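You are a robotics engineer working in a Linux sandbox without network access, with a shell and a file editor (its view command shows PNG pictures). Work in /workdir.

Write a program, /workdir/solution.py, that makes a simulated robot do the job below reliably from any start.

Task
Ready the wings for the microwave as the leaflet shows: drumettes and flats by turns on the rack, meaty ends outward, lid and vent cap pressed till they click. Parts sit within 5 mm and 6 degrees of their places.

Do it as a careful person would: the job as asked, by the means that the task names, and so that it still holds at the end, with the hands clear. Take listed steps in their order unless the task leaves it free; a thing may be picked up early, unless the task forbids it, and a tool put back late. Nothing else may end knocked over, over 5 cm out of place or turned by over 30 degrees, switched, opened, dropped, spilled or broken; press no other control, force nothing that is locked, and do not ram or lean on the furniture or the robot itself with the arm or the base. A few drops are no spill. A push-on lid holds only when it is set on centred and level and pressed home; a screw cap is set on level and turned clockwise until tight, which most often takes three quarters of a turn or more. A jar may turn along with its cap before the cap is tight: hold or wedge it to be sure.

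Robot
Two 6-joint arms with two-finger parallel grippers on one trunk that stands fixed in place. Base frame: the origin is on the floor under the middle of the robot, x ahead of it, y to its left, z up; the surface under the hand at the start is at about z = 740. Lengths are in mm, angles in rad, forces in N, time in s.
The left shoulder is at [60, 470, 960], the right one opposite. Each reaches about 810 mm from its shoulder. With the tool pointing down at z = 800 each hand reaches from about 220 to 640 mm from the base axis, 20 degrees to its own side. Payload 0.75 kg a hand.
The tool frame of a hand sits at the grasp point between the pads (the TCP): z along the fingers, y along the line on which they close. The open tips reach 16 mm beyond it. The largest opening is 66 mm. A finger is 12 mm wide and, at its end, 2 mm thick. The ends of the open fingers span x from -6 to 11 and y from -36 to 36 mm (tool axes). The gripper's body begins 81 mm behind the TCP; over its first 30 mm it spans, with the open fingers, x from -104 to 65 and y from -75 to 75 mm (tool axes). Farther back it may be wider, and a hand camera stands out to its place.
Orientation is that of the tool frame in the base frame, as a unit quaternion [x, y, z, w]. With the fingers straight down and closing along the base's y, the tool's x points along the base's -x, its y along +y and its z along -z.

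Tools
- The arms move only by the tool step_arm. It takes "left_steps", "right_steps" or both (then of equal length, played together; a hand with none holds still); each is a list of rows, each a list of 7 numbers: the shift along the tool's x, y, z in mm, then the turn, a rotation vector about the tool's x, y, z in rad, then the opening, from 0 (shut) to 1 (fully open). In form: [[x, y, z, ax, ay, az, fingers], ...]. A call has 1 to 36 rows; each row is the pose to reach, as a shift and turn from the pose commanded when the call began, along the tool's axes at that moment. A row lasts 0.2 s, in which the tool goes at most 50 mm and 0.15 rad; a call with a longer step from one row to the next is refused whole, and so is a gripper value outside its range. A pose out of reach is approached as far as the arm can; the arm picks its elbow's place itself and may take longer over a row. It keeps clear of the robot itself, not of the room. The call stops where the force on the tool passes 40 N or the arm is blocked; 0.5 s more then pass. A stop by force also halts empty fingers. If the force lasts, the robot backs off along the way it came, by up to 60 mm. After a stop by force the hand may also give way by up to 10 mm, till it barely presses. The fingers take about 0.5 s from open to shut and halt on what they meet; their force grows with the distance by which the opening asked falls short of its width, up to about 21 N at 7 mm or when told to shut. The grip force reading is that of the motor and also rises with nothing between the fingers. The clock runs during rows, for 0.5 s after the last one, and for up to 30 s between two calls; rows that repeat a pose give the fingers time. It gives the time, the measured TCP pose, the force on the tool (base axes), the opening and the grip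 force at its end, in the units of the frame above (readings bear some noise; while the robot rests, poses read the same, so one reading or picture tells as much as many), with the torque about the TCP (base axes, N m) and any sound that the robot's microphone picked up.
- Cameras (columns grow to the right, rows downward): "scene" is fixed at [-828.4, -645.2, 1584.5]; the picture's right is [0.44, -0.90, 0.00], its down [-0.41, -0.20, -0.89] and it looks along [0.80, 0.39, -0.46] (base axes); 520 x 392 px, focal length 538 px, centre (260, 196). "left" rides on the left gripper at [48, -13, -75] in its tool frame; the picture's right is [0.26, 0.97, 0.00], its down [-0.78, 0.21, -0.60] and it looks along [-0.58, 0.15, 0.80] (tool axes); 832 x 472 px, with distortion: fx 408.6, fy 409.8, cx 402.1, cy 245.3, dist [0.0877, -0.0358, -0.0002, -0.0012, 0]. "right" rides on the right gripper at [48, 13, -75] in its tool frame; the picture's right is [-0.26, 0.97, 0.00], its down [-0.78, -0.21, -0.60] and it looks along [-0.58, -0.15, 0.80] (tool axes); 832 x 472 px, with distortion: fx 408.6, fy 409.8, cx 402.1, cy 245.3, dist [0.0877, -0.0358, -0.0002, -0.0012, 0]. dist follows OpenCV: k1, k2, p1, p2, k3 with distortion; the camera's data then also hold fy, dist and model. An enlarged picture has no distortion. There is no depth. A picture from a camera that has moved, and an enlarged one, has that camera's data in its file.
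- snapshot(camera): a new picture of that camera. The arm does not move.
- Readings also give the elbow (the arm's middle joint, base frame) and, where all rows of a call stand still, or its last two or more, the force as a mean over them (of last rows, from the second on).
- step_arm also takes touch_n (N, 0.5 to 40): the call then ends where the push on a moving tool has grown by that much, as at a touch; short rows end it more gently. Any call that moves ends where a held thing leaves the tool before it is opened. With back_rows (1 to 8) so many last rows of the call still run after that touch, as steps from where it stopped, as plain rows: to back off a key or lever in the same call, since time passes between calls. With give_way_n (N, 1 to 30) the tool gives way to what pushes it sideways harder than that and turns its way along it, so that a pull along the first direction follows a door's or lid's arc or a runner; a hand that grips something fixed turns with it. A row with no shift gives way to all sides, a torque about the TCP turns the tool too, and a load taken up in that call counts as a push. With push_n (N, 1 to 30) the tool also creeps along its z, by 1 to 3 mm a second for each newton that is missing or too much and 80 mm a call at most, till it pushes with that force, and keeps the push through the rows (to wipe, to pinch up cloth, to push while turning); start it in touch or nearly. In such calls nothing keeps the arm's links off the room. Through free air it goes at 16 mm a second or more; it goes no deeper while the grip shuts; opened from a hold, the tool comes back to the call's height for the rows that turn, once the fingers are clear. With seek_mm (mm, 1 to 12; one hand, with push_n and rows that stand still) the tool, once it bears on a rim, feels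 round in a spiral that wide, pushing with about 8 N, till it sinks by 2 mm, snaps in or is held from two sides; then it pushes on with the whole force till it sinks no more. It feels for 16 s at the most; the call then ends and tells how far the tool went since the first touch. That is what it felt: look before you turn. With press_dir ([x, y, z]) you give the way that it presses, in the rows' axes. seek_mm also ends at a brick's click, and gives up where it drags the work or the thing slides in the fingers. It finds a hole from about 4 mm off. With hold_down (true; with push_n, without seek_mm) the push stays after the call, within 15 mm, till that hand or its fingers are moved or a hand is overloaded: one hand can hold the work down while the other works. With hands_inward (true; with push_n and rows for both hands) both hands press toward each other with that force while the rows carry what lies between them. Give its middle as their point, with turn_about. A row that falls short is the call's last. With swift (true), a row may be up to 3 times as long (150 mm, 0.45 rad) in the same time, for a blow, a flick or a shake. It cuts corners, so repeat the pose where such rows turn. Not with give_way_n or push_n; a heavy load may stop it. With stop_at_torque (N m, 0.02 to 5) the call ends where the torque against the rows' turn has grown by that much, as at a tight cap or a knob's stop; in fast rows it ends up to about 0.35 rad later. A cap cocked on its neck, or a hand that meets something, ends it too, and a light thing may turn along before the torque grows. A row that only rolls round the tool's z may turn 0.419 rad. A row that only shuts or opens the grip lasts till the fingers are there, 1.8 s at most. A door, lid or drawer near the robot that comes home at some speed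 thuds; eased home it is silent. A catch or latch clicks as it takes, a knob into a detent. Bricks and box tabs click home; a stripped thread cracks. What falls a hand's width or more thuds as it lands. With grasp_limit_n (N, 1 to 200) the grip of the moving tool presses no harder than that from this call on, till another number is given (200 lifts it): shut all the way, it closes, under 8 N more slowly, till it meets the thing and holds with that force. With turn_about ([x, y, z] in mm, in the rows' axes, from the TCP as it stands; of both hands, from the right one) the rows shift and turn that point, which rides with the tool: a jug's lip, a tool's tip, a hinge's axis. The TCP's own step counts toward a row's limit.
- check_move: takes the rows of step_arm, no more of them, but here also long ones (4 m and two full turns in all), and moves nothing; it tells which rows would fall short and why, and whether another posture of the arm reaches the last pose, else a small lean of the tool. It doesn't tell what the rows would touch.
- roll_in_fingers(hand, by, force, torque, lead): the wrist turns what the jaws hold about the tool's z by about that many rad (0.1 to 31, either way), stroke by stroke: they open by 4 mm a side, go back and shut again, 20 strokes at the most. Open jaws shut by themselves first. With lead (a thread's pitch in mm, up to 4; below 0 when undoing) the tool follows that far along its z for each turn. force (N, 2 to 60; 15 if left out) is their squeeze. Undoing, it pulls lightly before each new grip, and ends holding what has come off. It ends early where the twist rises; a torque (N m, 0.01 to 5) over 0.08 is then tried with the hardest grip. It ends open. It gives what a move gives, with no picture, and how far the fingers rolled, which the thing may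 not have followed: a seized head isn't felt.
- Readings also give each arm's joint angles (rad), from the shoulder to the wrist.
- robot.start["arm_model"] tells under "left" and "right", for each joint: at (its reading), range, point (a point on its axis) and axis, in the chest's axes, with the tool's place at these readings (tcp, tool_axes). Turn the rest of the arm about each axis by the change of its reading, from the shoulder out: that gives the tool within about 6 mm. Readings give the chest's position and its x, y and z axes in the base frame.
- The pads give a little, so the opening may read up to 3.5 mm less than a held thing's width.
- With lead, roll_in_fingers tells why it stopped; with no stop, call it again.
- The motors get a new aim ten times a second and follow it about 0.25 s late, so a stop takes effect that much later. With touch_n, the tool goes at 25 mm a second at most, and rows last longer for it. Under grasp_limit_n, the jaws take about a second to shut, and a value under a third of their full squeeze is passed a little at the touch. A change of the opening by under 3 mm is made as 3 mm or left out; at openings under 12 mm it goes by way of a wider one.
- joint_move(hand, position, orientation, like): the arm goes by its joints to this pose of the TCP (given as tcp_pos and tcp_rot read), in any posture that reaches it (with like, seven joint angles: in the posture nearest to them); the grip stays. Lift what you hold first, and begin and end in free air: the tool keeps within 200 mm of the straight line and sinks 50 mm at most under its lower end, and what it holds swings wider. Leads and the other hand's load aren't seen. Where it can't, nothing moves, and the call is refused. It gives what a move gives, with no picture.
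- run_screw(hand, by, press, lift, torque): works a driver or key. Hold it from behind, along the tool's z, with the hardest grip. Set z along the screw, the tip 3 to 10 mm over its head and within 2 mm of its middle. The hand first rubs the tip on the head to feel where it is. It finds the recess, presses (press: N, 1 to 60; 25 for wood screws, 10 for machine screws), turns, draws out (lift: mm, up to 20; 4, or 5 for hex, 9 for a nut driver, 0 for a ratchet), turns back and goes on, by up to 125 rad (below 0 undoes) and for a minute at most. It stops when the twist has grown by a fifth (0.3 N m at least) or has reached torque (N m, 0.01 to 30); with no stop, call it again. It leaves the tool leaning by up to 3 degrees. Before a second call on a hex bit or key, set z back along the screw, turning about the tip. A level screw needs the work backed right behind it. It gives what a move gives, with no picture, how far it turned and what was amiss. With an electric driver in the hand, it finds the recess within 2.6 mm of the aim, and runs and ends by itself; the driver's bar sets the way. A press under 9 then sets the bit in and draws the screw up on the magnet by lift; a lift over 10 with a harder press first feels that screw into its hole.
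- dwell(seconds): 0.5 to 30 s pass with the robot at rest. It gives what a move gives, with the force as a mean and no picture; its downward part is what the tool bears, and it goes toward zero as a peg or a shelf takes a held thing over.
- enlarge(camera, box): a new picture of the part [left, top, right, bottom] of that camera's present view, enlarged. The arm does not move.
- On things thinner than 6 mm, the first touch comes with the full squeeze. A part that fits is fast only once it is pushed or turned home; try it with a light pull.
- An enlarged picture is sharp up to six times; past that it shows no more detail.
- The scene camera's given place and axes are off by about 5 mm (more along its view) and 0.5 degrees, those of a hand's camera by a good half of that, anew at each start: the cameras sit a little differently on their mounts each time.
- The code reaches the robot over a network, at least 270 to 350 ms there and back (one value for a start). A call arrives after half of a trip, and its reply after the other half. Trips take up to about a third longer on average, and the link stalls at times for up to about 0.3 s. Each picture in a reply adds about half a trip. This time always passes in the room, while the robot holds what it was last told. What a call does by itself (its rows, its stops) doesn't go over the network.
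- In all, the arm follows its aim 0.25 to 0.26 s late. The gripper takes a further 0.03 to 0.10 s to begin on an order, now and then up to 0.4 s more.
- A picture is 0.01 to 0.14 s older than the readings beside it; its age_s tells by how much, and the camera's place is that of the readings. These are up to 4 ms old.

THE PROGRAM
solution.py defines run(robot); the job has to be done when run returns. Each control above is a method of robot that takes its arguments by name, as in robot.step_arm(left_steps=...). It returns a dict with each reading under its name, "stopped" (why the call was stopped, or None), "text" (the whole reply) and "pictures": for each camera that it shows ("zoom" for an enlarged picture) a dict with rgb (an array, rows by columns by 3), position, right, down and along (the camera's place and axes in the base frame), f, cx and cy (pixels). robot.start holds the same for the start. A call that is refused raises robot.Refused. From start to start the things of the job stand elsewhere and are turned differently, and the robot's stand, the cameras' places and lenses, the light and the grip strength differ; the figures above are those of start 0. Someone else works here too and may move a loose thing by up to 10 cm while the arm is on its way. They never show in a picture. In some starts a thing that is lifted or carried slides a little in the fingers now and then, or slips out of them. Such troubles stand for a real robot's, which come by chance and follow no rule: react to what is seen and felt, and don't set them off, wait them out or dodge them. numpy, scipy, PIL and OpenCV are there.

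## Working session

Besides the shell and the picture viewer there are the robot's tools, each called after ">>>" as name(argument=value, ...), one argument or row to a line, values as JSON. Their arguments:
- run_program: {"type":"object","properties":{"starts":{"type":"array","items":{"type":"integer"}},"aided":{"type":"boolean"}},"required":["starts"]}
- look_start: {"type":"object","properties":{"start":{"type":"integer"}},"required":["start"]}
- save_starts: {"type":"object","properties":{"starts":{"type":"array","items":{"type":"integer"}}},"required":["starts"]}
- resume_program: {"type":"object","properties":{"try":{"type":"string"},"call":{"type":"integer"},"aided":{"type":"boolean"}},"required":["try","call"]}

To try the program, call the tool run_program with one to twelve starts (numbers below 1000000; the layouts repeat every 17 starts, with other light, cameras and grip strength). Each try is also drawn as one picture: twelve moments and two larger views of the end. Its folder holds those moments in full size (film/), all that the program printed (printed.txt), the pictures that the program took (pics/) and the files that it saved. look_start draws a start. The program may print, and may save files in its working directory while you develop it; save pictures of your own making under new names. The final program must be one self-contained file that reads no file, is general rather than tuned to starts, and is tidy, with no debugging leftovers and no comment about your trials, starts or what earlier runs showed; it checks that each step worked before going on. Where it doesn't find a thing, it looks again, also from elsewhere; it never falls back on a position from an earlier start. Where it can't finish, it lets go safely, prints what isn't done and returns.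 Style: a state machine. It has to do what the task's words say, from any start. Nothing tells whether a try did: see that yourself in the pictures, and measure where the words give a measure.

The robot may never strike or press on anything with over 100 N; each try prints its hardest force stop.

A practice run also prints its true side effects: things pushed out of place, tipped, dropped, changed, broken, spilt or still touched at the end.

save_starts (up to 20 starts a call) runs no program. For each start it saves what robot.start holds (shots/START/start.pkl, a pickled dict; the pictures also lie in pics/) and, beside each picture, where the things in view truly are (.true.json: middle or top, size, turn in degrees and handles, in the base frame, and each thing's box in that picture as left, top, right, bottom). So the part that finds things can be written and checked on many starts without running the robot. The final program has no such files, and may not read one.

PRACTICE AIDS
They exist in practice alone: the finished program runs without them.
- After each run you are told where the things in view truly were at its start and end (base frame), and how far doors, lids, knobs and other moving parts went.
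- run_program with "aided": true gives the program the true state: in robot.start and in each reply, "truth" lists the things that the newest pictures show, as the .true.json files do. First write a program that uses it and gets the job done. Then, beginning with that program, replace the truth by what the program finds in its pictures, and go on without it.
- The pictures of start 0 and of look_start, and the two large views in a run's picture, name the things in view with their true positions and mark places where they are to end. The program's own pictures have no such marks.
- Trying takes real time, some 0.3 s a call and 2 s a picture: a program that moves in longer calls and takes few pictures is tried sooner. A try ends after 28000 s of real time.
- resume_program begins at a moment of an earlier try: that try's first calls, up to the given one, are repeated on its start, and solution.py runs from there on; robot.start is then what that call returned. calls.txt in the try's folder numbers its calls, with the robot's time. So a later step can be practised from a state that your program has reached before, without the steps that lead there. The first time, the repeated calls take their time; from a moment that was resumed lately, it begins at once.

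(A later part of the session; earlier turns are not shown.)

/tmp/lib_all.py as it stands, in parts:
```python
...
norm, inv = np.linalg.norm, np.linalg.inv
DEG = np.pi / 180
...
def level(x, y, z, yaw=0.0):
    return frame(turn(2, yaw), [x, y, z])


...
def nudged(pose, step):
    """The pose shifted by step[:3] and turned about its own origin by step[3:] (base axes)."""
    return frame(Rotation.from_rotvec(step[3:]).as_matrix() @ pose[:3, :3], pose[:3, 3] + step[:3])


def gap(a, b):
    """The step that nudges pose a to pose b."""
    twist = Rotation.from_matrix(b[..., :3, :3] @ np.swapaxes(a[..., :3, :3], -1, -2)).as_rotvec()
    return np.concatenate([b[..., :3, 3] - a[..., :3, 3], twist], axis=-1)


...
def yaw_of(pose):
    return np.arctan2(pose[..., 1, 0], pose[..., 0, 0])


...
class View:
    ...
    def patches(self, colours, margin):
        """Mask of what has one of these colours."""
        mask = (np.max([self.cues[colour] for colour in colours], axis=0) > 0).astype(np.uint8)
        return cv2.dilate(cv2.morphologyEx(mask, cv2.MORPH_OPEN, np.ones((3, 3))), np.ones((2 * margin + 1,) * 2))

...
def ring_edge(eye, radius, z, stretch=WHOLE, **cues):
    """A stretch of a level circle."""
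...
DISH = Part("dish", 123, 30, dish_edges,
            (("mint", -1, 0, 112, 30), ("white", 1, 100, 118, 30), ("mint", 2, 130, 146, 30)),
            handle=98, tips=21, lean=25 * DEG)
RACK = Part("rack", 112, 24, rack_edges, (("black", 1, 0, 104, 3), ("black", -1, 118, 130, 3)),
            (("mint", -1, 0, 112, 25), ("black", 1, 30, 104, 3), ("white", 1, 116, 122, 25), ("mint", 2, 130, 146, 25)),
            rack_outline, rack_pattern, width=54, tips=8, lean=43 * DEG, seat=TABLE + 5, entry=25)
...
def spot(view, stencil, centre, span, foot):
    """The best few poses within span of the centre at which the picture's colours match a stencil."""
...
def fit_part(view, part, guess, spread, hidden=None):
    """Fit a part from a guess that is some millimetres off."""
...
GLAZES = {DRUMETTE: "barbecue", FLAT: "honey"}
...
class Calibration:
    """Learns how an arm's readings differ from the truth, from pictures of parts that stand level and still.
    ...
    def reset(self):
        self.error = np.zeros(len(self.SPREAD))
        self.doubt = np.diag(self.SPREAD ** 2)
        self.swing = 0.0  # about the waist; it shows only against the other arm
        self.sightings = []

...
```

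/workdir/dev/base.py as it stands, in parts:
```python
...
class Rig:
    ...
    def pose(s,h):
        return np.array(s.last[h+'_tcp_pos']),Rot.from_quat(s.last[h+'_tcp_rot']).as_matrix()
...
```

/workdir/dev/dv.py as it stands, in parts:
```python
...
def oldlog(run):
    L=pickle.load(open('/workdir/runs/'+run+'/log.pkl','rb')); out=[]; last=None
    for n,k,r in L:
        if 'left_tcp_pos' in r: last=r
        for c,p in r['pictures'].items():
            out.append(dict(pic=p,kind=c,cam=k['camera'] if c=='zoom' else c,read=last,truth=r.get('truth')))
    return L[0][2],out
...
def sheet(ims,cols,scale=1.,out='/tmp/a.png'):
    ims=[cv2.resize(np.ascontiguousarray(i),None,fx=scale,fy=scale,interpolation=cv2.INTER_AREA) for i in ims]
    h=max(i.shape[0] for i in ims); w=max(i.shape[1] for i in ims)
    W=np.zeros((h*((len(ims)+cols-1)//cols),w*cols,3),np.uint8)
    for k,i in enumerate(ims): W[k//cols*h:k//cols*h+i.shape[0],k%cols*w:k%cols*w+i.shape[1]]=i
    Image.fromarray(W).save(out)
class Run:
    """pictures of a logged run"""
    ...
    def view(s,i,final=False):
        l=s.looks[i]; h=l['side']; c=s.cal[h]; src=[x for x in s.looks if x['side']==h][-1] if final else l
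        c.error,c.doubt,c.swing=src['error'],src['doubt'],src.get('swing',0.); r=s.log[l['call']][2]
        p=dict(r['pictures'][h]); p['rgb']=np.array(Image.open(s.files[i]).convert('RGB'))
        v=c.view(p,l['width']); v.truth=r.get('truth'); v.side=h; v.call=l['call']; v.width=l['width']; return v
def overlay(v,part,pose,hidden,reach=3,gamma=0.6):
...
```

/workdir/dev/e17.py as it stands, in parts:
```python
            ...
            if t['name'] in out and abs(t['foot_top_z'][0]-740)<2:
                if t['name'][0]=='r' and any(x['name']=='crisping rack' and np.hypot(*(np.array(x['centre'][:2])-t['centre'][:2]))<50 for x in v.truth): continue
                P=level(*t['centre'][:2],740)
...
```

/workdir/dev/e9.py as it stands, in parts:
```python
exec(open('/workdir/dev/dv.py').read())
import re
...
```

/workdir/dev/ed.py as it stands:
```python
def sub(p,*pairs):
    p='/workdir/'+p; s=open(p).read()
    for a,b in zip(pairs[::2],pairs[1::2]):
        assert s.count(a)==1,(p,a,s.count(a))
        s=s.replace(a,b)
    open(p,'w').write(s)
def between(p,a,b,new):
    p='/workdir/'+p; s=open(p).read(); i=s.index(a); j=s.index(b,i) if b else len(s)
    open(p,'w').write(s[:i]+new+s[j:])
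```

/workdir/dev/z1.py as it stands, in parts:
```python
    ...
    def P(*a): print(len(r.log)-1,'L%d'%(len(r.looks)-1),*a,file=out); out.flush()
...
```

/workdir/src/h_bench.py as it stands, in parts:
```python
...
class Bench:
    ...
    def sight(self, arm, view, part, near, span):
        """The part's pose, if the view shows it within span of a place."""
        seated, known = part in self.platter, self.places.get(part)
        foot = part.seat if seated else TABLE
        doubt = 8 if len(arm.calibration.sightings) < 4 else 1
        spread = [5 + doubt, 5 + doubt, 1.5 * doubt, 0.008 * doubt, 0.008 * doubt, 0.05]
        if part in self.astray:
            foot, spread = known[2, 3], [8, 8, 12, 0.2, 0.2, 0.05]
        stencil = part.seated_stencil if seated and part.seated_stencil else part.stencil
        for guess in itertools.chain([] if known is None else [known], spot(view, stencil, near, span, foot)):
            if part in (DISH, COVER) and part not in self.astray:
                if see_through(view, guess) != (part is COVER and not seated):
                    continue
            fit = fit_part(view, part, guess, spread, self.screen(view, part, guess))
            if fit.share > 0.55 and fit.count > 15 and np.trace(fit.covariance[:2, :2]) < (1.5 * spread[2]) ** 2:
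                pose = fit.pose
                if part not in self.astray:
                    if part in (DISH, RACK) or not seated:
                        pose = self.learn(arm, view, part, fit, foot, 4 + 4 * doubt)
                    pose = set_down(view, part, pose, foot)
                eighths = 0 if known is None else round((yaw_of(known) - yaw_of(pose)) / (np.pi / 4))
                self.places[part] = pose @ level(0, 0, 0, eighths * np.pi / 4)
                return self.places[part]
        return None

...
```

View /tmp/a.png

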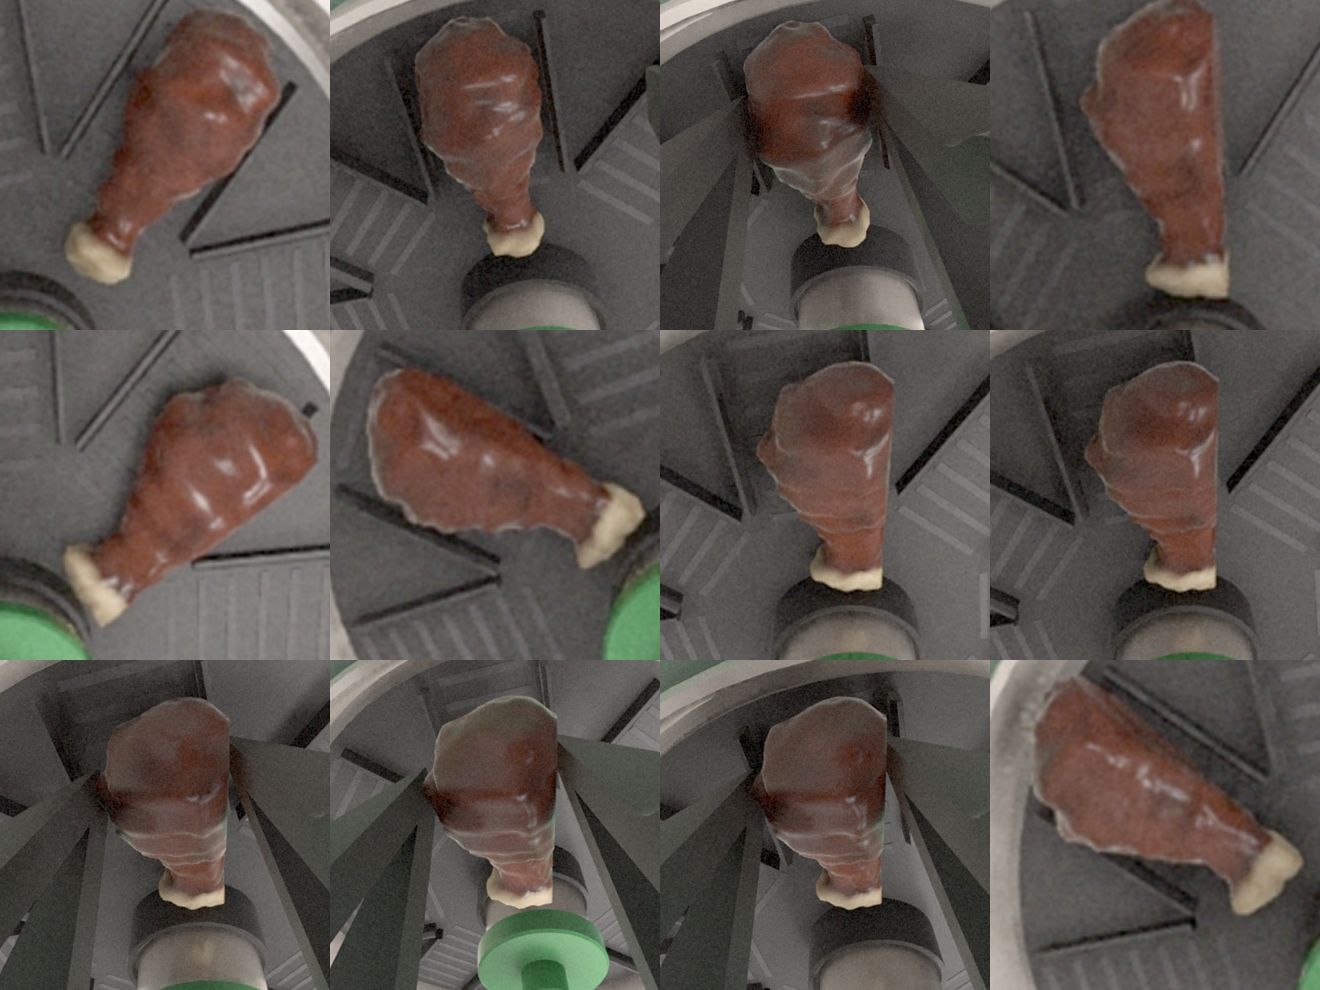

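```bash
cd /workdir; grep -H "SETBACK" runs/02[1-5]*/trace.txt | sed 's/runs.//; s/.trace.txt:[0-9]* L[0-9]* SETBACK//' | cut -c1-110 | uniq -c; ls dev; head -30 dev/e9.py 2>/dev/null | cut -c1-200; grep -l "least_squares" dev/*.py
cat > dev/e19.py <<'E'
exec(open('/workdir/dev/dv.py').read())
R=Run('025_start39'); ims=[]
for i,p in ((9,(547,30)),(10,(493.9,-12.8)),(11,(528.1,9.1)),(12,(510.3,-5.6))):
    v=R.view(i); ims.append(overlay(v,DISH,level(*p,740),v.hidden,gamma=1)); print(R.looks[i]['error']/np.repeat([DEG,1,DEG,1,DEG],[6,3,3,1,2]))
print(R.looks[-1]['side'],R.looks[-1]['error']/np.repeat([DEG,1,DEG,1,DEG],[6,3,3,1,2]))
sheet(ims,2,.8)
E
python3 dev/e19.py
```

```text
      1 021_start14 the drumette does not find its place
      1 021_start8 the flat is no longer where it was
      1 021_start8 the left arm stopped: stopped in row 10 (left hand): the held thing left the tool; the commanded po
      1 022_start20 the left arm stopped: stopped in row 5 (left hand): the held thing left the tool; the commanded po
      7 022_start21 the dish is no longer where it was
      7 022_start22 the drumette or its place is out of reach
      1 024_start21 the dish is no longer where it was
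      1 024_start22 the dish is too hard to see
      1 024_start22 the dish is not to be seen
      1 024_start26 the dish is no longer where it was
      1 024_start27 the left arm stopped: stopped in row 10 (left hand): the held thing left the tool; the commanded p
      1 025_start22 the right arm stopped: stopped in row 11 (right hand): the held thing left the tool; the commanded
      5 025_start22 the drumette is no longer where it was
      2 025_start30 the fingers missed the drumette
      1 025_start33 the cap has slid too far in the fingers
      1 025_start39 the dish is too hard to see
      1 025_start39 the right arm stopped: out of reach
      1 025_start47 the flat is no longer where it was
base.py
bundle.py
c1.py
calls.py
chk.py
dv.py
e1.py
e10.py
e11.py
e12.py
e13.py
e14.py
e15.py
e16.py
e17.py
e18.py
e2.py
e3.py
e4.py
e5.py
e6.py
e7.py
e8.py
e9.py
ed.py
err16.pkl
err16b.pkl
err33.pkl
err33b.pkl
err50.pkl
err50b.pkl
f1.py
f2.py
fr.py
fr2.py
fr3.py
fr4.py
fr5.py
g1.py
g2.py
g3.py
g4.py
g5.py
g6.py
k1.py
kin0.py
mesh.pkl
meshpar.pkl
mk.sh
mont.py
o1.py
o2.py
o3.py
o4.py
o5.py
o6.py
o7.py
o8.py
o9.py
plot.py
s1.py
s2.py
show.py
t1.py
t2.py
t3.py
t4.py
t5.py
t6.py
t7.py
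u1.py
u2.py
u3.py
vis0.py
w1.py
w2.py
w3.py
w4.py
wrap.py
z1.py
z2.py
z3.py
zooms.pkl
exec(open('/workdir/dev/dv.py').read())
import re
rows=[]
for run in ('020','021_start1','021_start8','021_start12','021_start14'):
    R=Run(run); T=open(R.dir+'/trace.txt').read().split('\n'); 
    k=[i for i,l in enumerate(T) if 'STATE drum' in l][0]
    ref=[np.array(re.search(r'err \[(.*?)\]',l).group(1).split(),float) for l in T[k:] if re.search(r'sight \w+ rack \[',l)]
    off=np.median(ref,axis=0); print(run,off)
    for l in T[k:]:
        m=re.match(r'\d+ L(\d+)\s+sight (\w+) dish',l)
        if not m: continue
        v=R.view(int(m.group(1))); t=[t for t in v.truth if t['name']=='round baking dish']
        if not t: continue
        p=level(*(np.array(t[0]['centre'][:2])+off[:2]),740); eye=carry(inv(p),v.eye)
        hid=v.hidden|v.patches(GLAZES.values(),6)
        e=ring_edge(eye,123,30,None,green=1,greenness=0.5)
        local,normal,found,good=trace(v,p,[e],14,hid)
        if not len(local): continue
        out=local*[1,1,0]/123; px=v.project(carry(p,local)); dr=((v.project(carry(p,local+.1*out))-px)*normal).sum(1)*10
        miss=((found-px)*normal).sum(1)/dr; ray=local-eye; ang=np.degrees(np.arctan2((ray*out).sum(1),-ray[:,2]))
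        rows+=[(a,b,norm(eye-[0,0,30]),len(ref),m.group(2)=='left') for a,b in zip(ang[good],miss[good])]
o=np.array(rows)
for near in (1,0):
  for a in range(-40,70,8):
    line=''
    for rr in np.unique(o[:,3]):
        m=o[(o[:,0]>=a)&(o[:,0]<a+8)&((o[:,2]<230)==near)&(o[:,3]==rr)]
        line+='  %5.1f(%4d)'%(np.median(m[:,1]),len(m)) if len(m)>5 else '       -     '
    print('close' if near else 'far  ',a,line)
dev/bundle.py
dev/fr4.py
dev/g5.py
dev/kin0.py
dev/vis0.py
[0. 0. 0. 0. 0. 0. 0. 0. 0. 0. 0. 0. 0. 0. 0.]
[0. 0. 0. 0. 0. 0. 0. 0. 0. 0. 0. 0. 0. 0. 0.]
[-0.   -0.56  0.06 -1.4   4.97  0.4   0.57 -0.07 -2.04  0.03  0.11  0.01  2.12  0.02 -0.06]
[ 0.04 -2.39  2.21 -1.42  4.42 -0.67 -0.48  0.04 -1.01  0.26  0.17 -0.01  0.95  0.05 -0.26]
right [-0.06  0.06  0.16 -1.29  0.83  2.22  2.84  2.26 -2.72  0.07 -0.14  0.    1.48 -0.22 -0.16]
```

View /tmp/a.png

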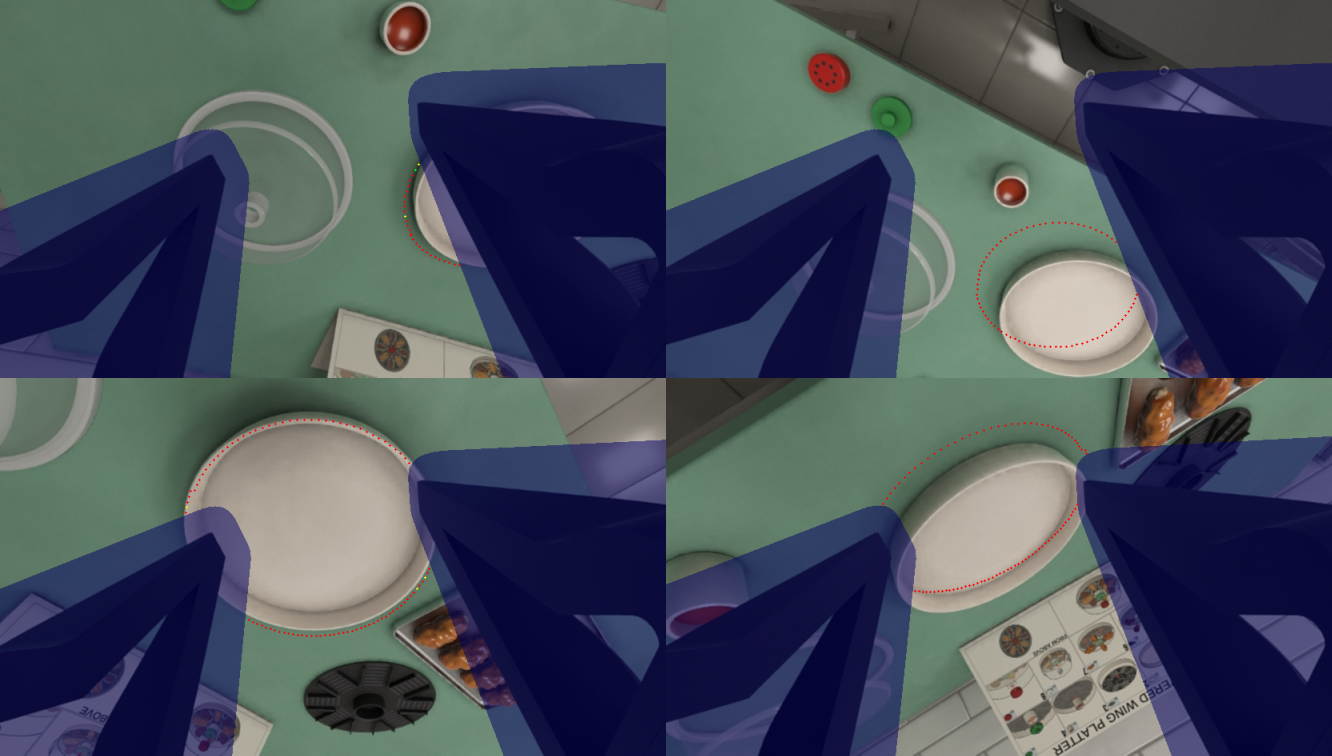

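```bash
cd /workdir; cat > dev/e20.py <<'E'
exec(open('/workdir/dev/dv.py').read())
rows=[]
for run in sorted(os.listdir('/workdir/runs')):
    if run<'021': continue
    R=Run(run)
    for i in range(min(len(R),45)):
        if R.looks[i]['side']!='right': continue
        vf=R.view(i,True); T=vf.truth or []
        d=[t for t in T if t['name']=='round baking dish']
        if not d or any(x['name']=='crisping rack' and np.hypot(*(np.array(x['centre'][:2])-d[0]['centre'][:2]))<50 for x in T) or vf.width<60: continue
        ref=fit_part(vf,DISH,level(*d[0]['centre'][:2],740),[6,6,1.5,.008,.008,.05],vf.hidden)
        if ref.share<.6 or ref.count<20: continue
        refc=inv(vf.pose)@level(*ref.pose[:2,3],740)
        c=R.cal['right']; c.reset(); p=dict(R.log[R.looks[i]['call']][2]['pictures']['right']); p['rgb']=vf.rgb
        v=c.view(p,66); P=v.pose@refc
        for g in spot(v,DISH.stencil,P[:3,3],140,740):
            f=fit_part(v,DISH,g,[13,13,12,.064,.064,.05],v.hidden|v.patches(GLAZES.values(),6))
            if f.share>.55 and f.count>15:
                e=gap(P,f.pose); ray=v.eye-P[:3,3]; e5=np.r_[e[:3],np.cross(P[:3,2],f.pose[:3,2])[:2]]
                m=np.sqrt(e5@inv(f.covariance[:5,:5]+np.diag(Calibration.NOISE**2))@e5/5)
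                rows.append((norm(ray),np.degrees(np.arccos(ray[2]/norm(ray))),f.share,f.count,norm(e[:3]),np.degrees(norm(e5[3:])),m,run,i)); break
pickle.dump(rows,open('/tmp/rows.pkl','wb'))
A=np.array([r[:7] for r in rows]); print(len(A))
for name,col,edges in (('dist',0,[0,250,300,350,400,450,500,900]),('obl',1,[0,15,25,35,45,55,90]),('share',2,[.55,.62,.7,.78,.86,1.01])):
    for a,b in zip(edges,edges[1:]):
        m=(A[:,col]>=a)&(A[:,col]<b)
        if m.any(): print(name,a,m.sum(),'tilt',np.percentile(A[m,5],[50,90,100]),'mahal',np.percentile(A[m,6],[50,90,100]))
for r in sorted(rows,key=lambda r:-r[6])[:22]: print(np.array(r[:7]),r[7:])
E
time python3 dev/e20.py
```

```text
425
dist 0 16 tilt [0.19 2.66 3.81] mahal [0.7  5.14 8.08]
dist 250 10 tilt [0.12 0.57 3.43] mahal [ 0.43  5.76 17.01]
dist 300 116 tilt [0.27 2.04 3.72] mahal [0.68 4.51 9.19]
dist 350 97 tilt [0.13 4.39 4.86] mahal [ 0.49 24.13 27.17]
dist 400 21 tilt [0.44 2.19 4.73] mahal [ 0.8   3.57 29.47]
dist 450 92 tilt [0.76 2.16 4.11] mahal [0.86 1.33 7.87]
dist 500 73 tilt [0.43 1.97 5.59] mahal [ 0.66  1.76 20.19]
obl 0 16 tilt [0.32 1.58 2.17] mahal [0.91 1.31 1.4 ]
obl 15 136 tilt [0.48 2.14 4.11] mahal [0.7  3.6  9.19]
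obl 25 100 tilt [0.66 1.91 4.59] mahal [ 0.84  3.99 12.7 ]
obl 35 84 tilt [0.24 1.37 5.59] mahal [ 0.6   1.44 19.52]
obl 45 52 tilt [0.14 3.35 4.68] mahal [ 0.47 19.73 24.32]
obl 55 37 tilt [0.13 4.65 4.86] mahal [ 0.41 26.18 29.47]
share 0.55 24 tilt [3.   4.84 5.59] mahal [ 9.96 26.65 29.47]
share 0.62 36 tilt [2.1  4.47 4.85] mahal [ 4.74 24.45 25.95]
share 0.7 50 tilt [0.93 2.22 4.11] mahal [ 1.14  5.27 19.42]
share 0.78 68 tilt [0.52 0.99 4.11] mahal [0.77 1.32 3.97]
share 0.86 247 tilt [0.21 0.97 3.  ] mahal [0.51 0.94 4.5 ]
[405.7   60.67   0.56  53.    24.74   4.73  29.47] ('025_start39', 15)
[391.84  57.83   0.62  60.    23.1    4.42  27.17] ('025_start32', 11)
[397.89  58.57   0.6   59.    21.29   4.86  26.69] ('021_start14', 11)
[389.15  57.15   0.56  53.    21.14   4.43  26.54] ('025_start33', 14)
[393.21  58.24   0.67  64.    21.29   4.6   25.95] ('022_start14', 11)
[379.71  60.76   0.64  63.    21.11   4.4   25.8 ] ('022_start20', 11)
[395.75  57.74   0.64  56.    16.27   4.85  24.84] ('021_start8', 14)
[386.51  55.86   0.61  55.    15.77   4.8   24.65] ('022_start20', 13)
[392.72  57.48   0.65  62.    17.22   4.53  24.59] ('021_start8', 12)
[388.57  49.62   0.61  54.    17.46   4.3   24.32] ('022_start20', 14)
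[390.48  56.18   0.67  64.    25.57   3.98  24.31] ('021_start8', 11)
[390.88  51.88   0.65  62.    15.76   4.68  24.01] ('021_start12', 12)
[390.76  50.05   0.7   62.    22.79   3.54  22.5 ] ('021_start12', 15)
[389.73  51.79   0.59  55.    20.49   4.65  21.03] ('024_start28', 13)
[509.61  47.25   0.59  26.    22.28   0.97  20.19] ('022_start22', 21)
[390.36  45.76   0.63  59.    13.52   4.39  20.04] ('025_start33', 15)
[386.06  40.79   0.62  61.    13.22   3.91  19.52] ('025_start32', 15)
[555.03  35.87   0.74  51.    21.18   4.11  19.42] ('025_start32', 22)
[265.38  52.71   0.62  18.    12.     3.43  17.01] ('024_start26', 28)
[536.89  39.65   0.59  20.    11.33   5.59  13.46] ('022_start22', 40)
[532.3   39.59   0.56  18.    12.4    4.92  13.04] ('022_start22', 27)
[517.75  33.44   0.71  25.    20.36   3.97  12.7 ] ('025_start33', 9)
real	1m35.635s
user	1m33.256s
sys	0m2.412s
```

```bash
cd /workdir; cat > dev/e21.py <<'E'
exec(open('/workdir/dev/dv.py').read())
rows=pickle.load(open('/tmp/rows.pkl','rb')); rows.sort(key=lambda r:-r[6]); sel=rows[:60]+rows[60::12]; data=[]; Rs={}
for r in sorted(sel,key=lambda r:r[7:]):
    run,i=r[7:]
    if run not in Rs: Rs={run:Run(run)}
    R=Rs[run]; vf=R.view(i,True); d=[t for t in vf.truth if t['name']=='round baking dish']
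    ref=fit_part(vf,DISH,level(*d[0]['centre'][:2],740),[6,6,1.5,.008,.008,.05],vf.hidden); refc=inv(vf.pose)@level(*ref.pose[:2,3],740)
    c=R.cal['right']; c.reset(); p=dict(R.log[R.looks[i]['call']][2]['pictures']['right']); p['rgb']=vf.rgb
    v=c.view(p,66); P=v.pose@refc; g=next(spot(v,DISH.stencil,P[:3,3],140,740)); hid=v.hidden|v.patches(GLAZES.values(),6)
    out=[]
    def ev(f):
        e=gap(P,f.pose); e5=np.r_[e[:3],np.cross(P[:3,2],f.pose[:3,2])[:2]]
        return f.share,np.sqrt(e5@inv(f.covariance[:5,:5]+np.diag(Calibration.NOISE**2))@e5/5)
    S=[13,13,12,.064,.064,.05]
    E0=DISH.edges
    for edges in (E0,lambda eye:E0(eye)+[ring_edge(eye,123,0,(0.25,1),green=1)],lambda eye:[ring_edge(eye,123,30,(-1,0.0),green=1),ring_edge(eye,123,0,(0.1,1),green=1)]):
        DISH.edges=edges; f=fit_part(v,DISH,g,S,hid); out.append(ev(f))
    DISH.edges=E0
    out.append(max(ev(fit_part(v,DISH,nudged(g,np.array([0,0,0,a,b,0])),S,hid)) for a,b in ((0,0),(.07,0),(-.07,0),(0,.07),(0,-.07))))
    ray=(v.eye-g[:3,3])/norm(v.eye-g[:3,3])
    out.append(max(ev(fit_part(v,DISH,nudged(g,np.r_[a*ray,0,0,0]),S,hid)) for a in (0,-25,25)))
    data.append(out)
D=np.array(data); pickle.dump(D,open('/tmp/D.pkl','wb'))
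for k in range(D.shape[1]):
    print(k,'share',np.percentile(D[:,k,0],[10,50,90]),[('>%.2f'%th,int((D[:,k,0]>th).sum()),int(((D[:,k,0]>th)&(D[:,k,1]>4)).sum()),D[D[:,k,0]>th,k,1].max().round(1)) for th in (.55,.7,.78)])
E
time python3 dev/e21.py
```

```text
0 share [0.56 0.69 0.97] [('>0.55', 87, 44, np.float64(29.5)), ('>0.70', 44, 9, np.float64(19.4)), ('>0.78', 29, 1, np.float64(4.5))]
1 share [0.42 0.67 0.92] [('>0.55', 68, 26, np.float64(19.5)), ('>0.70', 37, 6, np.float64(8.1)), ('>0.78', 18, 1, np.float64(4.5))]
2 share [0.55 0.87 0.99] [('>0.55', 83, 12, np.float64(22.4)), ('>0.70', 76, 8, np.float64(15.4)), ('>0.78', 64, 5, np.float64(10.1))]
3 share [0.69 0.87 0.98] [('>0.55', 87, 18, np.float64(26.5)), ('>0.70', 78, 10, np.float64(22.4)), ('>0.78', 67, 4, np.float64(8.0))]
4 share [0.66 0.86 0.99] [('>0.55', 89, 19, np.float64(26.7)), ('>0.70', 73, 7, np.float64(12.7)), ('>0.78', 61, 2, np.float64(4.8))]
real	0m42.331s
user	0m42.002s
sys	0m0.516s
```

```bash
cd /workdir; cat > dev/e22.py <<'E'
exec(open('/workdir/dev/dv.py').read())
rows=[]
for run in sorted(os.listdir('/workdir/runs')):
    if run<'022': continue
    R=Run(run)
    for i in range(min(len(R),10)):
        if R.looks[i]['side']!='left': continue
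        vf=R.view(i,True); T=vf.truth or []
        d=[t for t in T if t['name']=='crisping rack']
        if not d: continue
        ref=fit_part(vf,RACK,level(*d[0]['centre'][:2],740,np.radians(d[0]['yaw'])),[6,6,1.5,.008,.008,.05],vf.hidden)
        if ref.share<.6 or ref.count<20: continue
        refc=inv(vf.pose)@level(*ref.pose[:2,3],740,yaw_of(ref.pose))
        c=R.cal['left']; c.reset(); p=dict(R.log[R.looks[i]['call']][2]['pictures']['left']); p['rgb']=vf.rgb
        v=c.view(p,66); P=v.pose@refc; ray=v.eye-P[:3,3]; got=None
        for g in spot(v,RACK.stencil,P[:3,3],140,740):
            f=fit_part(v,RACK,g,[13,13,12,.064,.064,.05],v.hidden|v.patches(GLAZES.values(),6))
            if f.share>.55 and f.count>15:
                e=gap(P,f.pose); e5=np.r_[e[:3],np.cross(P[:3,2],f.pose[:3,2])[:2]]
                m=np.sqrt(e5@inv(f.covariance[:5,:5]+np.diag(Calibration.NOISE**2))@e5/5)
                got=(norm(ray),np.degrees(np.arccos(ray[2]/norm(ray))),f.share,f.count,norm(e[:3]),np.degrees(norm(e5[3:])),m,run,i); break
        rows.append(got or (norm(ray),np.degrees(np.arccos(ray[2]/norm(ray))),0,0,0,0,0,run,i))
A=np.array([r[:7] for r in rows]); print(len(A))
for name,col,edges in (('dist',0,[0,250,300,350,400,450,500,900]),('share',2,[0,.55,.62,.7,.78,.86,1.01])):
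    for a,b in zip(edges,edges[1:]):
        m=(A[:,col]>=a)&(A[:,col]<b)
        if m.any(): print(name,a,m.sum(),'tilt',np.percentile(A[m,5],[50,90,100]),'mahal',np.percentile(A[m,6],[50,90,100]))
for r in sorted(rows,key=lambda r:-r[6])[:8]: print(np.array(r[:7]),r[7:])
E
time python3 dev/e22.py; cat dev/g5.py | cut -c1-220; cat dev/g6.py | cut -c1-220
```

```text
142
dist 0 1 tilt [0.14 0.14 0.14] mahal [0.41 0.41 0.41]
dist 250 2 tilt [0.13 0.16 0.17] mahal [0.36 0.36 0.36]
dist 300 32 tilt [0.09 0.13 0.21] mahal [0.24 0.44 0.67]
dist 350 91 tilt [0.05 0.14 0.28] mahal [0.25 0.46 0.65]
dist 450 2 tilt [0.07 0.08 0.08] mahal [0.62 0.67 0.68]
dist 500 14 tilt [0.17 1.05 1.14] mahal [0.67 0.78 0.86]
share 0 23 tilt [0. 0. 0.] mahal [0. 0. 0.]
share 0.55 1 tilt [0.07 0.07 0.07] mahal [0.25 0.25 0.25]
share 0.62 11 tilt [0.05 0.1  0.16] mahal [0.32 0.51 0.62]
share 0.7 40 tilt [0.07 0.17 1.14] mahal [0.39 0.68 0.86]
share 0.78 38 tilt [0.08 0.15 1.06] mahal [0.33 0.57 0.79]
share 0.86 29 tilt [0.09 0.19 0.28] mahal [0.23 0.37 0.52]
[512.99  33.89   0.77 430.     1.55   0.04   0.86] ('025_start47', 0)
[513.35  33.96   0.8  447.     1.19   0.05   0.79] ('025_start30', 0)
[557.88  36.42   0.75 180.     4.45   1.14   0.78] ('024_start22', 0)
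[523.16  37.05   0.74 449.     1.41   0.08   0.77] ('024_start24', 0)
[557.97  36.44   0.76 184.     3.83   0.94   0.71] ('025_start22', 0)
[533.79  38.04   0.71 406.     1.26   0.04   0.68] ('022_start14', 0)
[494.    29.87   0.81 344.     1.03   0.06   0.68] ('022_start20', 0)
[521.86  31.2    0.76 279.     0.96   0.22   0.68] ('024_start21', 0)
from g1 import *
def ext(C,T,mode,truthxy):
    S=C.sightings; q,seen,W,feet=(np.array(c) for c in list(zip(*S))[:4]); K=C.linkage
    stays=sorted({s[4] for s in S}); member=np.array([[s[4]==t for t in stays] for s in S],float)
    tr=np.array([truthxy[t] for t in stays])
    U,F,H=K.upper,K.fore,K.hand
    names=['bx','by','bz','btx','bty','U','F','s2','s3','s5']; sig=np.array([8,8,8,.02,.02,4,4,.03,.03,.03])*np.array([1 if n in mode else 1e-4 for n in names])
    def res(x,full=False):
        e=x[12:22]; K.upper=U+e[5]; K.fore=F+e[6]
        r3=np.sin(q[:,1]+q[:,2]); r5=K.forward(q)[:,:2,2]; r5=r5[:,0]*np.cos(q[:,0])+r5[:,1]*np.sin(q[:,0])
        qq=q.copy(); qq[:,1]+=e[7]*(np.sin(q[:,1])+.6*r3+.2*r5-1.2); qq[:,2]+=e[8]*(r3+.3*r5-.9); qq[:,4]+=e[9]*r5
        B=frame(np.eye(3),K.shoulder); B=nudged(B,np.r_[e[:5],0])@inv(B)
        P=B@C.camera(qq,x[:12])@seen; K.upper=U; K.fore=F
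        pl=x[22:].reshape(-1,2)
        m=np.column_stack([P[:,:2,3]-member@pl,P[:,2,3]-feet,-P[:,1,2],P[:,0,2]]); mw=np.einsum('nij,nj->ni',W,m)
        if full: return m,mw
        return np.r_[mw.ravel(),x[:12]/C.SPREAD,e/sig,((pl-tr)/.4).ravel()]
    s=least_squares(res,np.r_[C.error,np.zeros(10),tr.ravel()],x_scale='jac',loss='soft_l1',f_scale=1.5)
    m,mw=res(s.x,True); sd=np.sqrt(np.diag(inv(s.jac.T@s.jac)))
    u=np.array([1,1,1,DEG,DEG,1,1,DEG,DEG,DEG])
    print('  %-34s cost %6.1f'%(' '.join(mode),s.cost),'dq',np.degrees(s.x[:6]),'m',s.x[6:9].round(1),' '.join('%s %.2f(%.2f)'%(n,a,b) for n,a,b in zip(names,s.x[12:22]/u,sd[12:22]/u) if n in mode))
for run,h,parts in (('008_start16','left',[RACK]),('008_start50','left',[RACK]),('010_start16','right',[DISH,POT,LID,CAP]),('010_start9','right',[DISH,POT,LID,CAP])):
    C,P,T,_=calib(run,h,parts,False); print(run,len(C.sightings))
    txy={s[4]:T[NAMES[s[4][0]]]['centre'][:2] for s in C.sightings}
    for mode in ([],['bx','by'],['bx','by','bz'],['bx','by','bz','btx','bty'],['bx','by','bz','U','F'],['bx','by','bz','s2','s3','s5'],['s2','s3','s5'],['U','F']):
        ext(C,T,mode,txy)
from g4 import *
VT=[]
for run in ('010_start16','010_start9'):
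    C,P,T,_=calib(run,'right',[DISH,POT,LID,CAP],False)
    Z=[p for p in P if p['kind']=='zoom' and p['cam']=='right'][7:13]
    for p in Z:
        v=C.view(p['pic'],66); c=np.array(T['splash cover']['centre'])+[6.5,0,0]
        T0=level(c[0],c[1],740)
        f=fit_edges(v,lambda e:[ring_edge(e,19.5,94,'green',1,'far'),wall_edge(e,19.5,80,94,'green',1),ring_edge(e,128.5,0,'green',1,'near'),ring_edge(e,128.5,7,'green',1,'far')],T0,[5,5,.3,1e-3,1e-3,.01],(16,8,4,3,2)); 
        VT.append((v,f.pose))
sheet([hough(VT,110,134,-3,22,.2,4),hough(VT,100,125,55,80,.2,4),hough(VT,5,27,70,99,.2,3.5)],3)
real	1m8.298s
user	1m8.034s
sys	0m0.412s
```

```bash
cd /workdir; cat > /tmp/p.py <<'E'
exec(open('/workdir/dev/ed.py').read())
sub('src/h_bench.py','''                    if part in (DISH, RACK) or not seated:
''','''                    if fit.share > 0.78 if part is DISH else part is RACK or not seated:
''')
E
python3 /tmp/p.py; cat dev/z2.py dev/z3.py | cut -c1-240; cat dev/w3.py dev/w4.py | cut -c1-240; ls -la dev/w*.py dev/mesh*
```

```text
def run(robot):
    r=Logged(robot); H=Hands(r); rng=np.random.default_rng(0); out=open('trace.txt','w'); data=[]
    def P(*a): print(len(r.log)-1,*a,file=out); out.flush()
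    try:
        for arm in H.arms:
            sg=np.sign(arm.linkage.shoulder[1])
            for (x,y,tilt) in ((330,300,0),(400,120,0),(440,30,0.15),(480,-20,0.3),(560,250,0.1),(380,-60,0.35)):
                tgt=np.array([x,y*sg,900.]); tool=frame(hand_rotation(arm.bearing(tgt)+rng.uniform(-0.5,0.5),tilt),tgt)
                if not np.isfinite(arm.strain(raised(tool,60))): P('skip',x,y); continue
                H.use(arm).travel(raised(tool,55))
                for rep in range(2):
                    arm.move(raised(tool,25),15); P(arm.side,x,y,'move',(arm.tool[:3,3]-tgt-[0,0,25]).round(1))
                    for g in (tgt+[0,0,12],tgt,tgt+[*rng.normal(0,2,2),0],tgt+[*rng.normal(0,2,2),0]):
                        es=[]
                        for k in range(4):
                            arm.shift(g); e=arm.tool[:3,3]-g; es.append(e.round(1))
                            if norm(e*[1,1,.6])<0.8: break
                        q=arm.joints; arm.take_in(arm.call('dwell',seconds=1.5))
                        P('   ',*es,'creep',((arm.joints-q)*1000).round(1),'trim',(arm.trim[:,[0,1,2,4]]*1000).round().ravel())
                    arm.shift(tgt+[0,0,35],stride=6); P('   up',(arm.tool[:3,3]-tgt-[0,0,35]).round(1))
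                    arm.move(raised(tool,55)@level(15,0,0))
    except Exception: _tb.print_exc()
    finally: r.save()
def run(robot):
    r=Logged(robot); H=Hands(r); arm=H.use(H.right); rng=np.random.default_rng(1)
    for p,head,lean in (((420,-20,900),0,0),((370,0,900),-1.5,.33),((460,-70,870),0.8,.25),((370,-80,870),0,0),((440,-50,900),2,.1)):
        p=np.array(p,float); rot=hand_rotation(arm.bearing(p)+head-0.8*(head==0),lean)
        rad=heading_vector(arm.bearing(p)); B=np.array([rad,np.cross([0,0,1],rad),[0,0,1]])
        for mode in ('old','staged','staged'):
            arm.travel(frame(rot,p+[0,0,25]+rng.normal(0,2,3))); s=''
            def note():
                return ' (%.1f %.1f %.1f)'%tuple(B@(arm.tool[:3,3]-p))
            if mode=='old':
                arm.move(frame(rot,p+[0,0,4]),10); s+=note(); arm.settle(p+[0,0,4]); s+=note(); arm.shift(p+[0,0,-1],stride=2); s+=note()
            else:
                arm.move(frame(rot,p+[0,0,14]),10); s+=note()
                for z in (10,7,4,1.5,-1,-10): arm.shift(p+[0,0,z],stride=2); s+=note()
            print(mode,arm.joints.round(1),s)
    r.save()
exec(open('/workdir/dev/dv.py').read())
R=Run('016_start7'); V=[R.view(i,True) for i in range(15,len(R))]
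W=[t for t in R.start['truth'] if 'drum' in t['name'] or 'flat' in t['name']]
XS=np.array([-37.5,-36,-33,-29,-24,-18,-12,-6,0,6,12,18,24,29,33,36,37.5]); J=12
AX={'drum':np.interp(XS,[-37,-20,0,20,37],[14,17,14,10,10]),'flat':np.interp(XS,[-37,-20,0,20,37],[9,13,15,14,11])}
rad={'drum':np.interp(XS,[-37.5,-33,-20,-10,10,24,30,35,37.5],[3,11,17,16,10,6,8,8,3]),'flat':np.interp(XS,[-37.5,-33,-24,-5,24,33,37.5],[3,9,14,16,14,11,4])}
rad={k:np.repeat(v[:,None],J,1) for k,v in rad.items()}; X={k:XS.copy() for k in rad}
th=np.arange(J)*2*np.pi/J; U=np.c_[0*th,np.cos(th),np.sin(th)]
def mesh(k): return np.c_[X[k],0*XS,AX[k]][:,None]+rad[k][...,None]*U
kind=lambda t:'drum' if 'drum' in t['name'] else 'flat'
P0=[level(t['centre'][0]+.3,t['centre'][1]+5,744,t['yaw']*DEG) for t in W]; P=list(P0)
def others(v,i):
    h=v.hidden.copy()
    for j,t in enumerate(W):
        if j!=i: h|=v.outline(carry(P[j],mesh(kind(t)).reshape(-1,3)),3)
    return h
H={(a,i):others(v,i) for a,v in enumerate(V) for i in range(8)}
def jac(v,pts,normal):
    px=v.project(pts); return px,np.stack([((v.project(pts+.1*e)-px)*normal).sum(1)*10 for e in np.eye(3)],1)
from scipy.sparse import lil_matrix,csr_matrix,vstack
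NS=len(XS)*J+2; off={'drum':0,'flat':NS}; N=2*NS+8*3+len(V)*6
cam0=[v.pose.copy() for v in V]
for it,reach in enumerate((12,10,8,8,6,6,5,5,4,4,4,4,4,3,3,3)):
    A=np.zeros((N,N)); b=np.zeros(N); res=[]
    for a,v in enumerate(V):
        for i,t in enumerate(W):
            k=kind(t); M=mesh(k); e=body_edge(carry(inv(P[i]),v.eye),M)
            loc,nr,fo,good=trace(v,P[i],[e],reach,H[a,i])
            if good.sum()<8: continue
            loc,nr,fo=loc[good],nr[good],fo[good]; pts=carry(P[i],loc); px,sl=jac(v,pts,nr); miss=((fo-px)*nr).sum(1)
            sc=norm(sl,axis=1); miss=miss/sc; sl=sl/sc[:,None]; res+=list(miss)
            Jm=np.zeros((len(loc),N)); ll=sl@P[i][:3,:3]
            kk=np.interp(loc[:,0],X[k],np.arange(len(XS))); k0=np.minimum(kk.astype(int),len(XS)-2); fk=kk-k0
            jj=np.arctan2(loc[:,2]-np.interp(loc[:,0],X[k],AX[k]),loc[:,1])%(2*np.pi)/(2*np.pi)*J; j0=jj.astype(int)%J; fj=jj%1; n=np.arange(len(loc))
            for dk,wk in ((0,1-fk),(1,fk)):
                for dj,wj in ((0,1-fj),(1,fj)):
                    Jm[n,off[k]+(k0+dk)*J+(j0+dj)%J]+=wk*wj*(ll*U[(j0+dj)%J]).sum(1)
            Jm[:,off[k]+NS-2]=ll[:,0]*np.interp(kk,[0,3],[1,0]); Jm[:,off[k]+NS-1]=ll[:,0]*np.interp(kk,[13,16],[0,1])
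            Jm[:,2*NS+3*i:2*NS+3*i+3]=np.c_[sl[:,:2],np.cross(pts-P[i][:3,3],sl)[:,2]]
            c=2*NS+24+6*a; Jm[:,c:c+6]=-np.c_[sl,np.cross(pts-v.eye,sl)]
            w=1/(max(.5,reach/6)**2+miss**2)/4; A+=Jm.T@(w[:,None]*Jm); b+=Jm.T@(w*miss)
    def prior(idx,coef,val,s):
        idx=np.array(idx); coef=np.array(coef,float); A[np.ix_(idx,idx)]+=np.outer(coef,coef)/s**2; b[idx]-=coef*val/s**2
    for k in rad:
        r=rad[k]
        for a in range(len(XS)):
            for j in range(J):
                prior([off[k]+a*J+(j+d)%J for d in (-1,0,1)],[1,-2,1],r[a,j-1]-2*r[a,j]+r[a,(j+1)%J],2.5); prior([off[k]+a*J+j],[1],0,1.5)
                if 0<a<len(XS)-1: prior([off[k]+(a+d)*J+j for d in (-1,0,1)],[1,-2,1],r[a-1,j]-2*r[a,j]+r[a+1,j],4)
            if r[a,9]>AX[k][a]: prior([off[k]+a*J+9],[1],r[a,9]-AX[k][a],.1)
        prior([off[k]+NS-2],[1],0,1); prior([off[k]+NS-1],[1],0,1)
    for i in range(8):
        g=gap(P0[i],P[i])
        for d,(c,s) in enumerate(((0,.4),(1,.4),(5,.3*DEG))): prior([2*NS+3*i+d],[1],g[c],s/3)
    for a,v in enumerate(V):
        g=gap(cam0[a],v.pose)
        for d in range(6): prior([2*NS+24+6*a+d],[1],g[d],.5 if d<3 else .1*DEG)
    x=np.linalg.solve(A,b)
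    for k in rad:
        rad[k]=np.maximum(1,rad[k]+x[off[k]:off[k]+NS-2].reshape(-1,J)); X[k]+=x[off[k]+NS-2]*np.interp(np.arange(17),[0,3],[1,0])+x[off[k]+NS-1]*np.interp(np.arange(17),[13,16],[0,1])
    for i in range(8): d=x[2*NS+3*i:2*NS+3*i+3]; P[i]=nudged(P[i],np.array([d[0],d[1],0,0,0,d[2]]))
    for a,v in enumerate(V): v.pose=nudged(v.pose,x[2*NS+24+6*a:][:6]); v.eye=v.pose[:3,3]
    print(it,len(res),'mad %.2f'%np.median(np.abs(res)),X['drum'][[0,-1]],X['flat'][[0,-1]])
for i in range(8): print(kind(W[i]),gap(P0[i],P[i])[[0,1,5]]/[1,1,DEG])
print(np.array([gap(c,v.pose) for c,v in zip(cam0,V)]).mean(0)/np.repeat([1,DEG],3),np.array([gap(c,v.pose) for c,v in zip(cam0,V)]).std(0)/np.repeat([1,DEG],3))
for k in rad: M=mesh(k); print(k,M.min((0,1)),M.max((0,1)))
pickle.dump({k:mesh(k) for k in rad},open('/workdir/dev/mesh.pkl','wb')); pickle.dump((X,AX,rad),open('/workdir/dev/meshpar.pkl','wb'))
ims=[]
for a in (5,8,13,16,19,22):
    v=V[a]; im=v.rgb.copy()
    for i,t in enumerate(W): dots(im,v.project(carry(P[i],body_edge(carry(inv(P[i]),v.eye),mesh(kind(t))).points)),(0,255,255),1,1)
    ims.append(im)
sheet(ims,2,1)
exec(open('/workdir/dev/dv.py').read())
import time
R=Run('016_start7')
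W=[t for t in R.start['truth'] if 'drum' in t['name'] or 'flat' in t['name']]
rows=[]
for i in range(0,len(R)):
    v=R.view(i,True); t0=time.time()
    for kind in (DRUMETTE,FLAT):
        for f,m in spot_wings(v,kind,np.array([350,240]),250,744):
            t=min(W,key=lambda t:norm(t['centre'][:2]-f.pose[:2,3])); T=level(t['centre'][0],t['centre'][1],744,t['yaw']*DEG); g=gap(T,f.pose)
            ob=np.degrees(np.arccos((v.eye-T[:3,3])[2]/norm(v.eye-T[:3,3])))
            rows.append([i,kind is FLAT,W.index(t),*g[:3],np.degrees(g[5]),f.share,f.count,m,ob,norm(v.eye-T[:3,3])])
rows=np.array(rows)
for k in range(8):
    r=rows[(rows[:,2]==k)&(abs(rows[:,6])<20)]; print(k,W[k]['name'][:5],W[k]['yaw'],len(r),'mean',r[:,3:7].mean(0),'std',r[:,3:7].std(0),'share',np.percentile(r[:,7],[0,10,50]),'margin',np.percentile(r[:,9],[0,10,50]))
for i in range(15,41):
    r=rows[(rows[:,0]==i)&(abs(rows[:,6])<20)]
    if len(r)>2: print(i,len(r),r[:,3:7].mean(0),r[:,3:7].std(0),r[:,10].mean().round())
-rw-r--r-- 1 agent agent 10002 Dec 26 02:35 dev/mesh.pkl
-rw-r--r-- 1 agent agent  4152 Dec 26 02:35 dev/meshpar.pkl
-rw-r--r-- 1 agent agent   884 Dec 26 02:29 dev/w1.py
-rw-r--r-- 1 agent agent  1040 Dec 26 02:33 dev/w2.py
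-rw-r--r-- 1 agent agent  4909 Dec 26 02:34 dev/w3.py
-rw-r--r-- 1 agent agent  1077 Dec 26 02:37 dev/w4.py
-rw-r--r-- 1 agent agent  2194 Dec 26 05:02 dev/wrap.py
```

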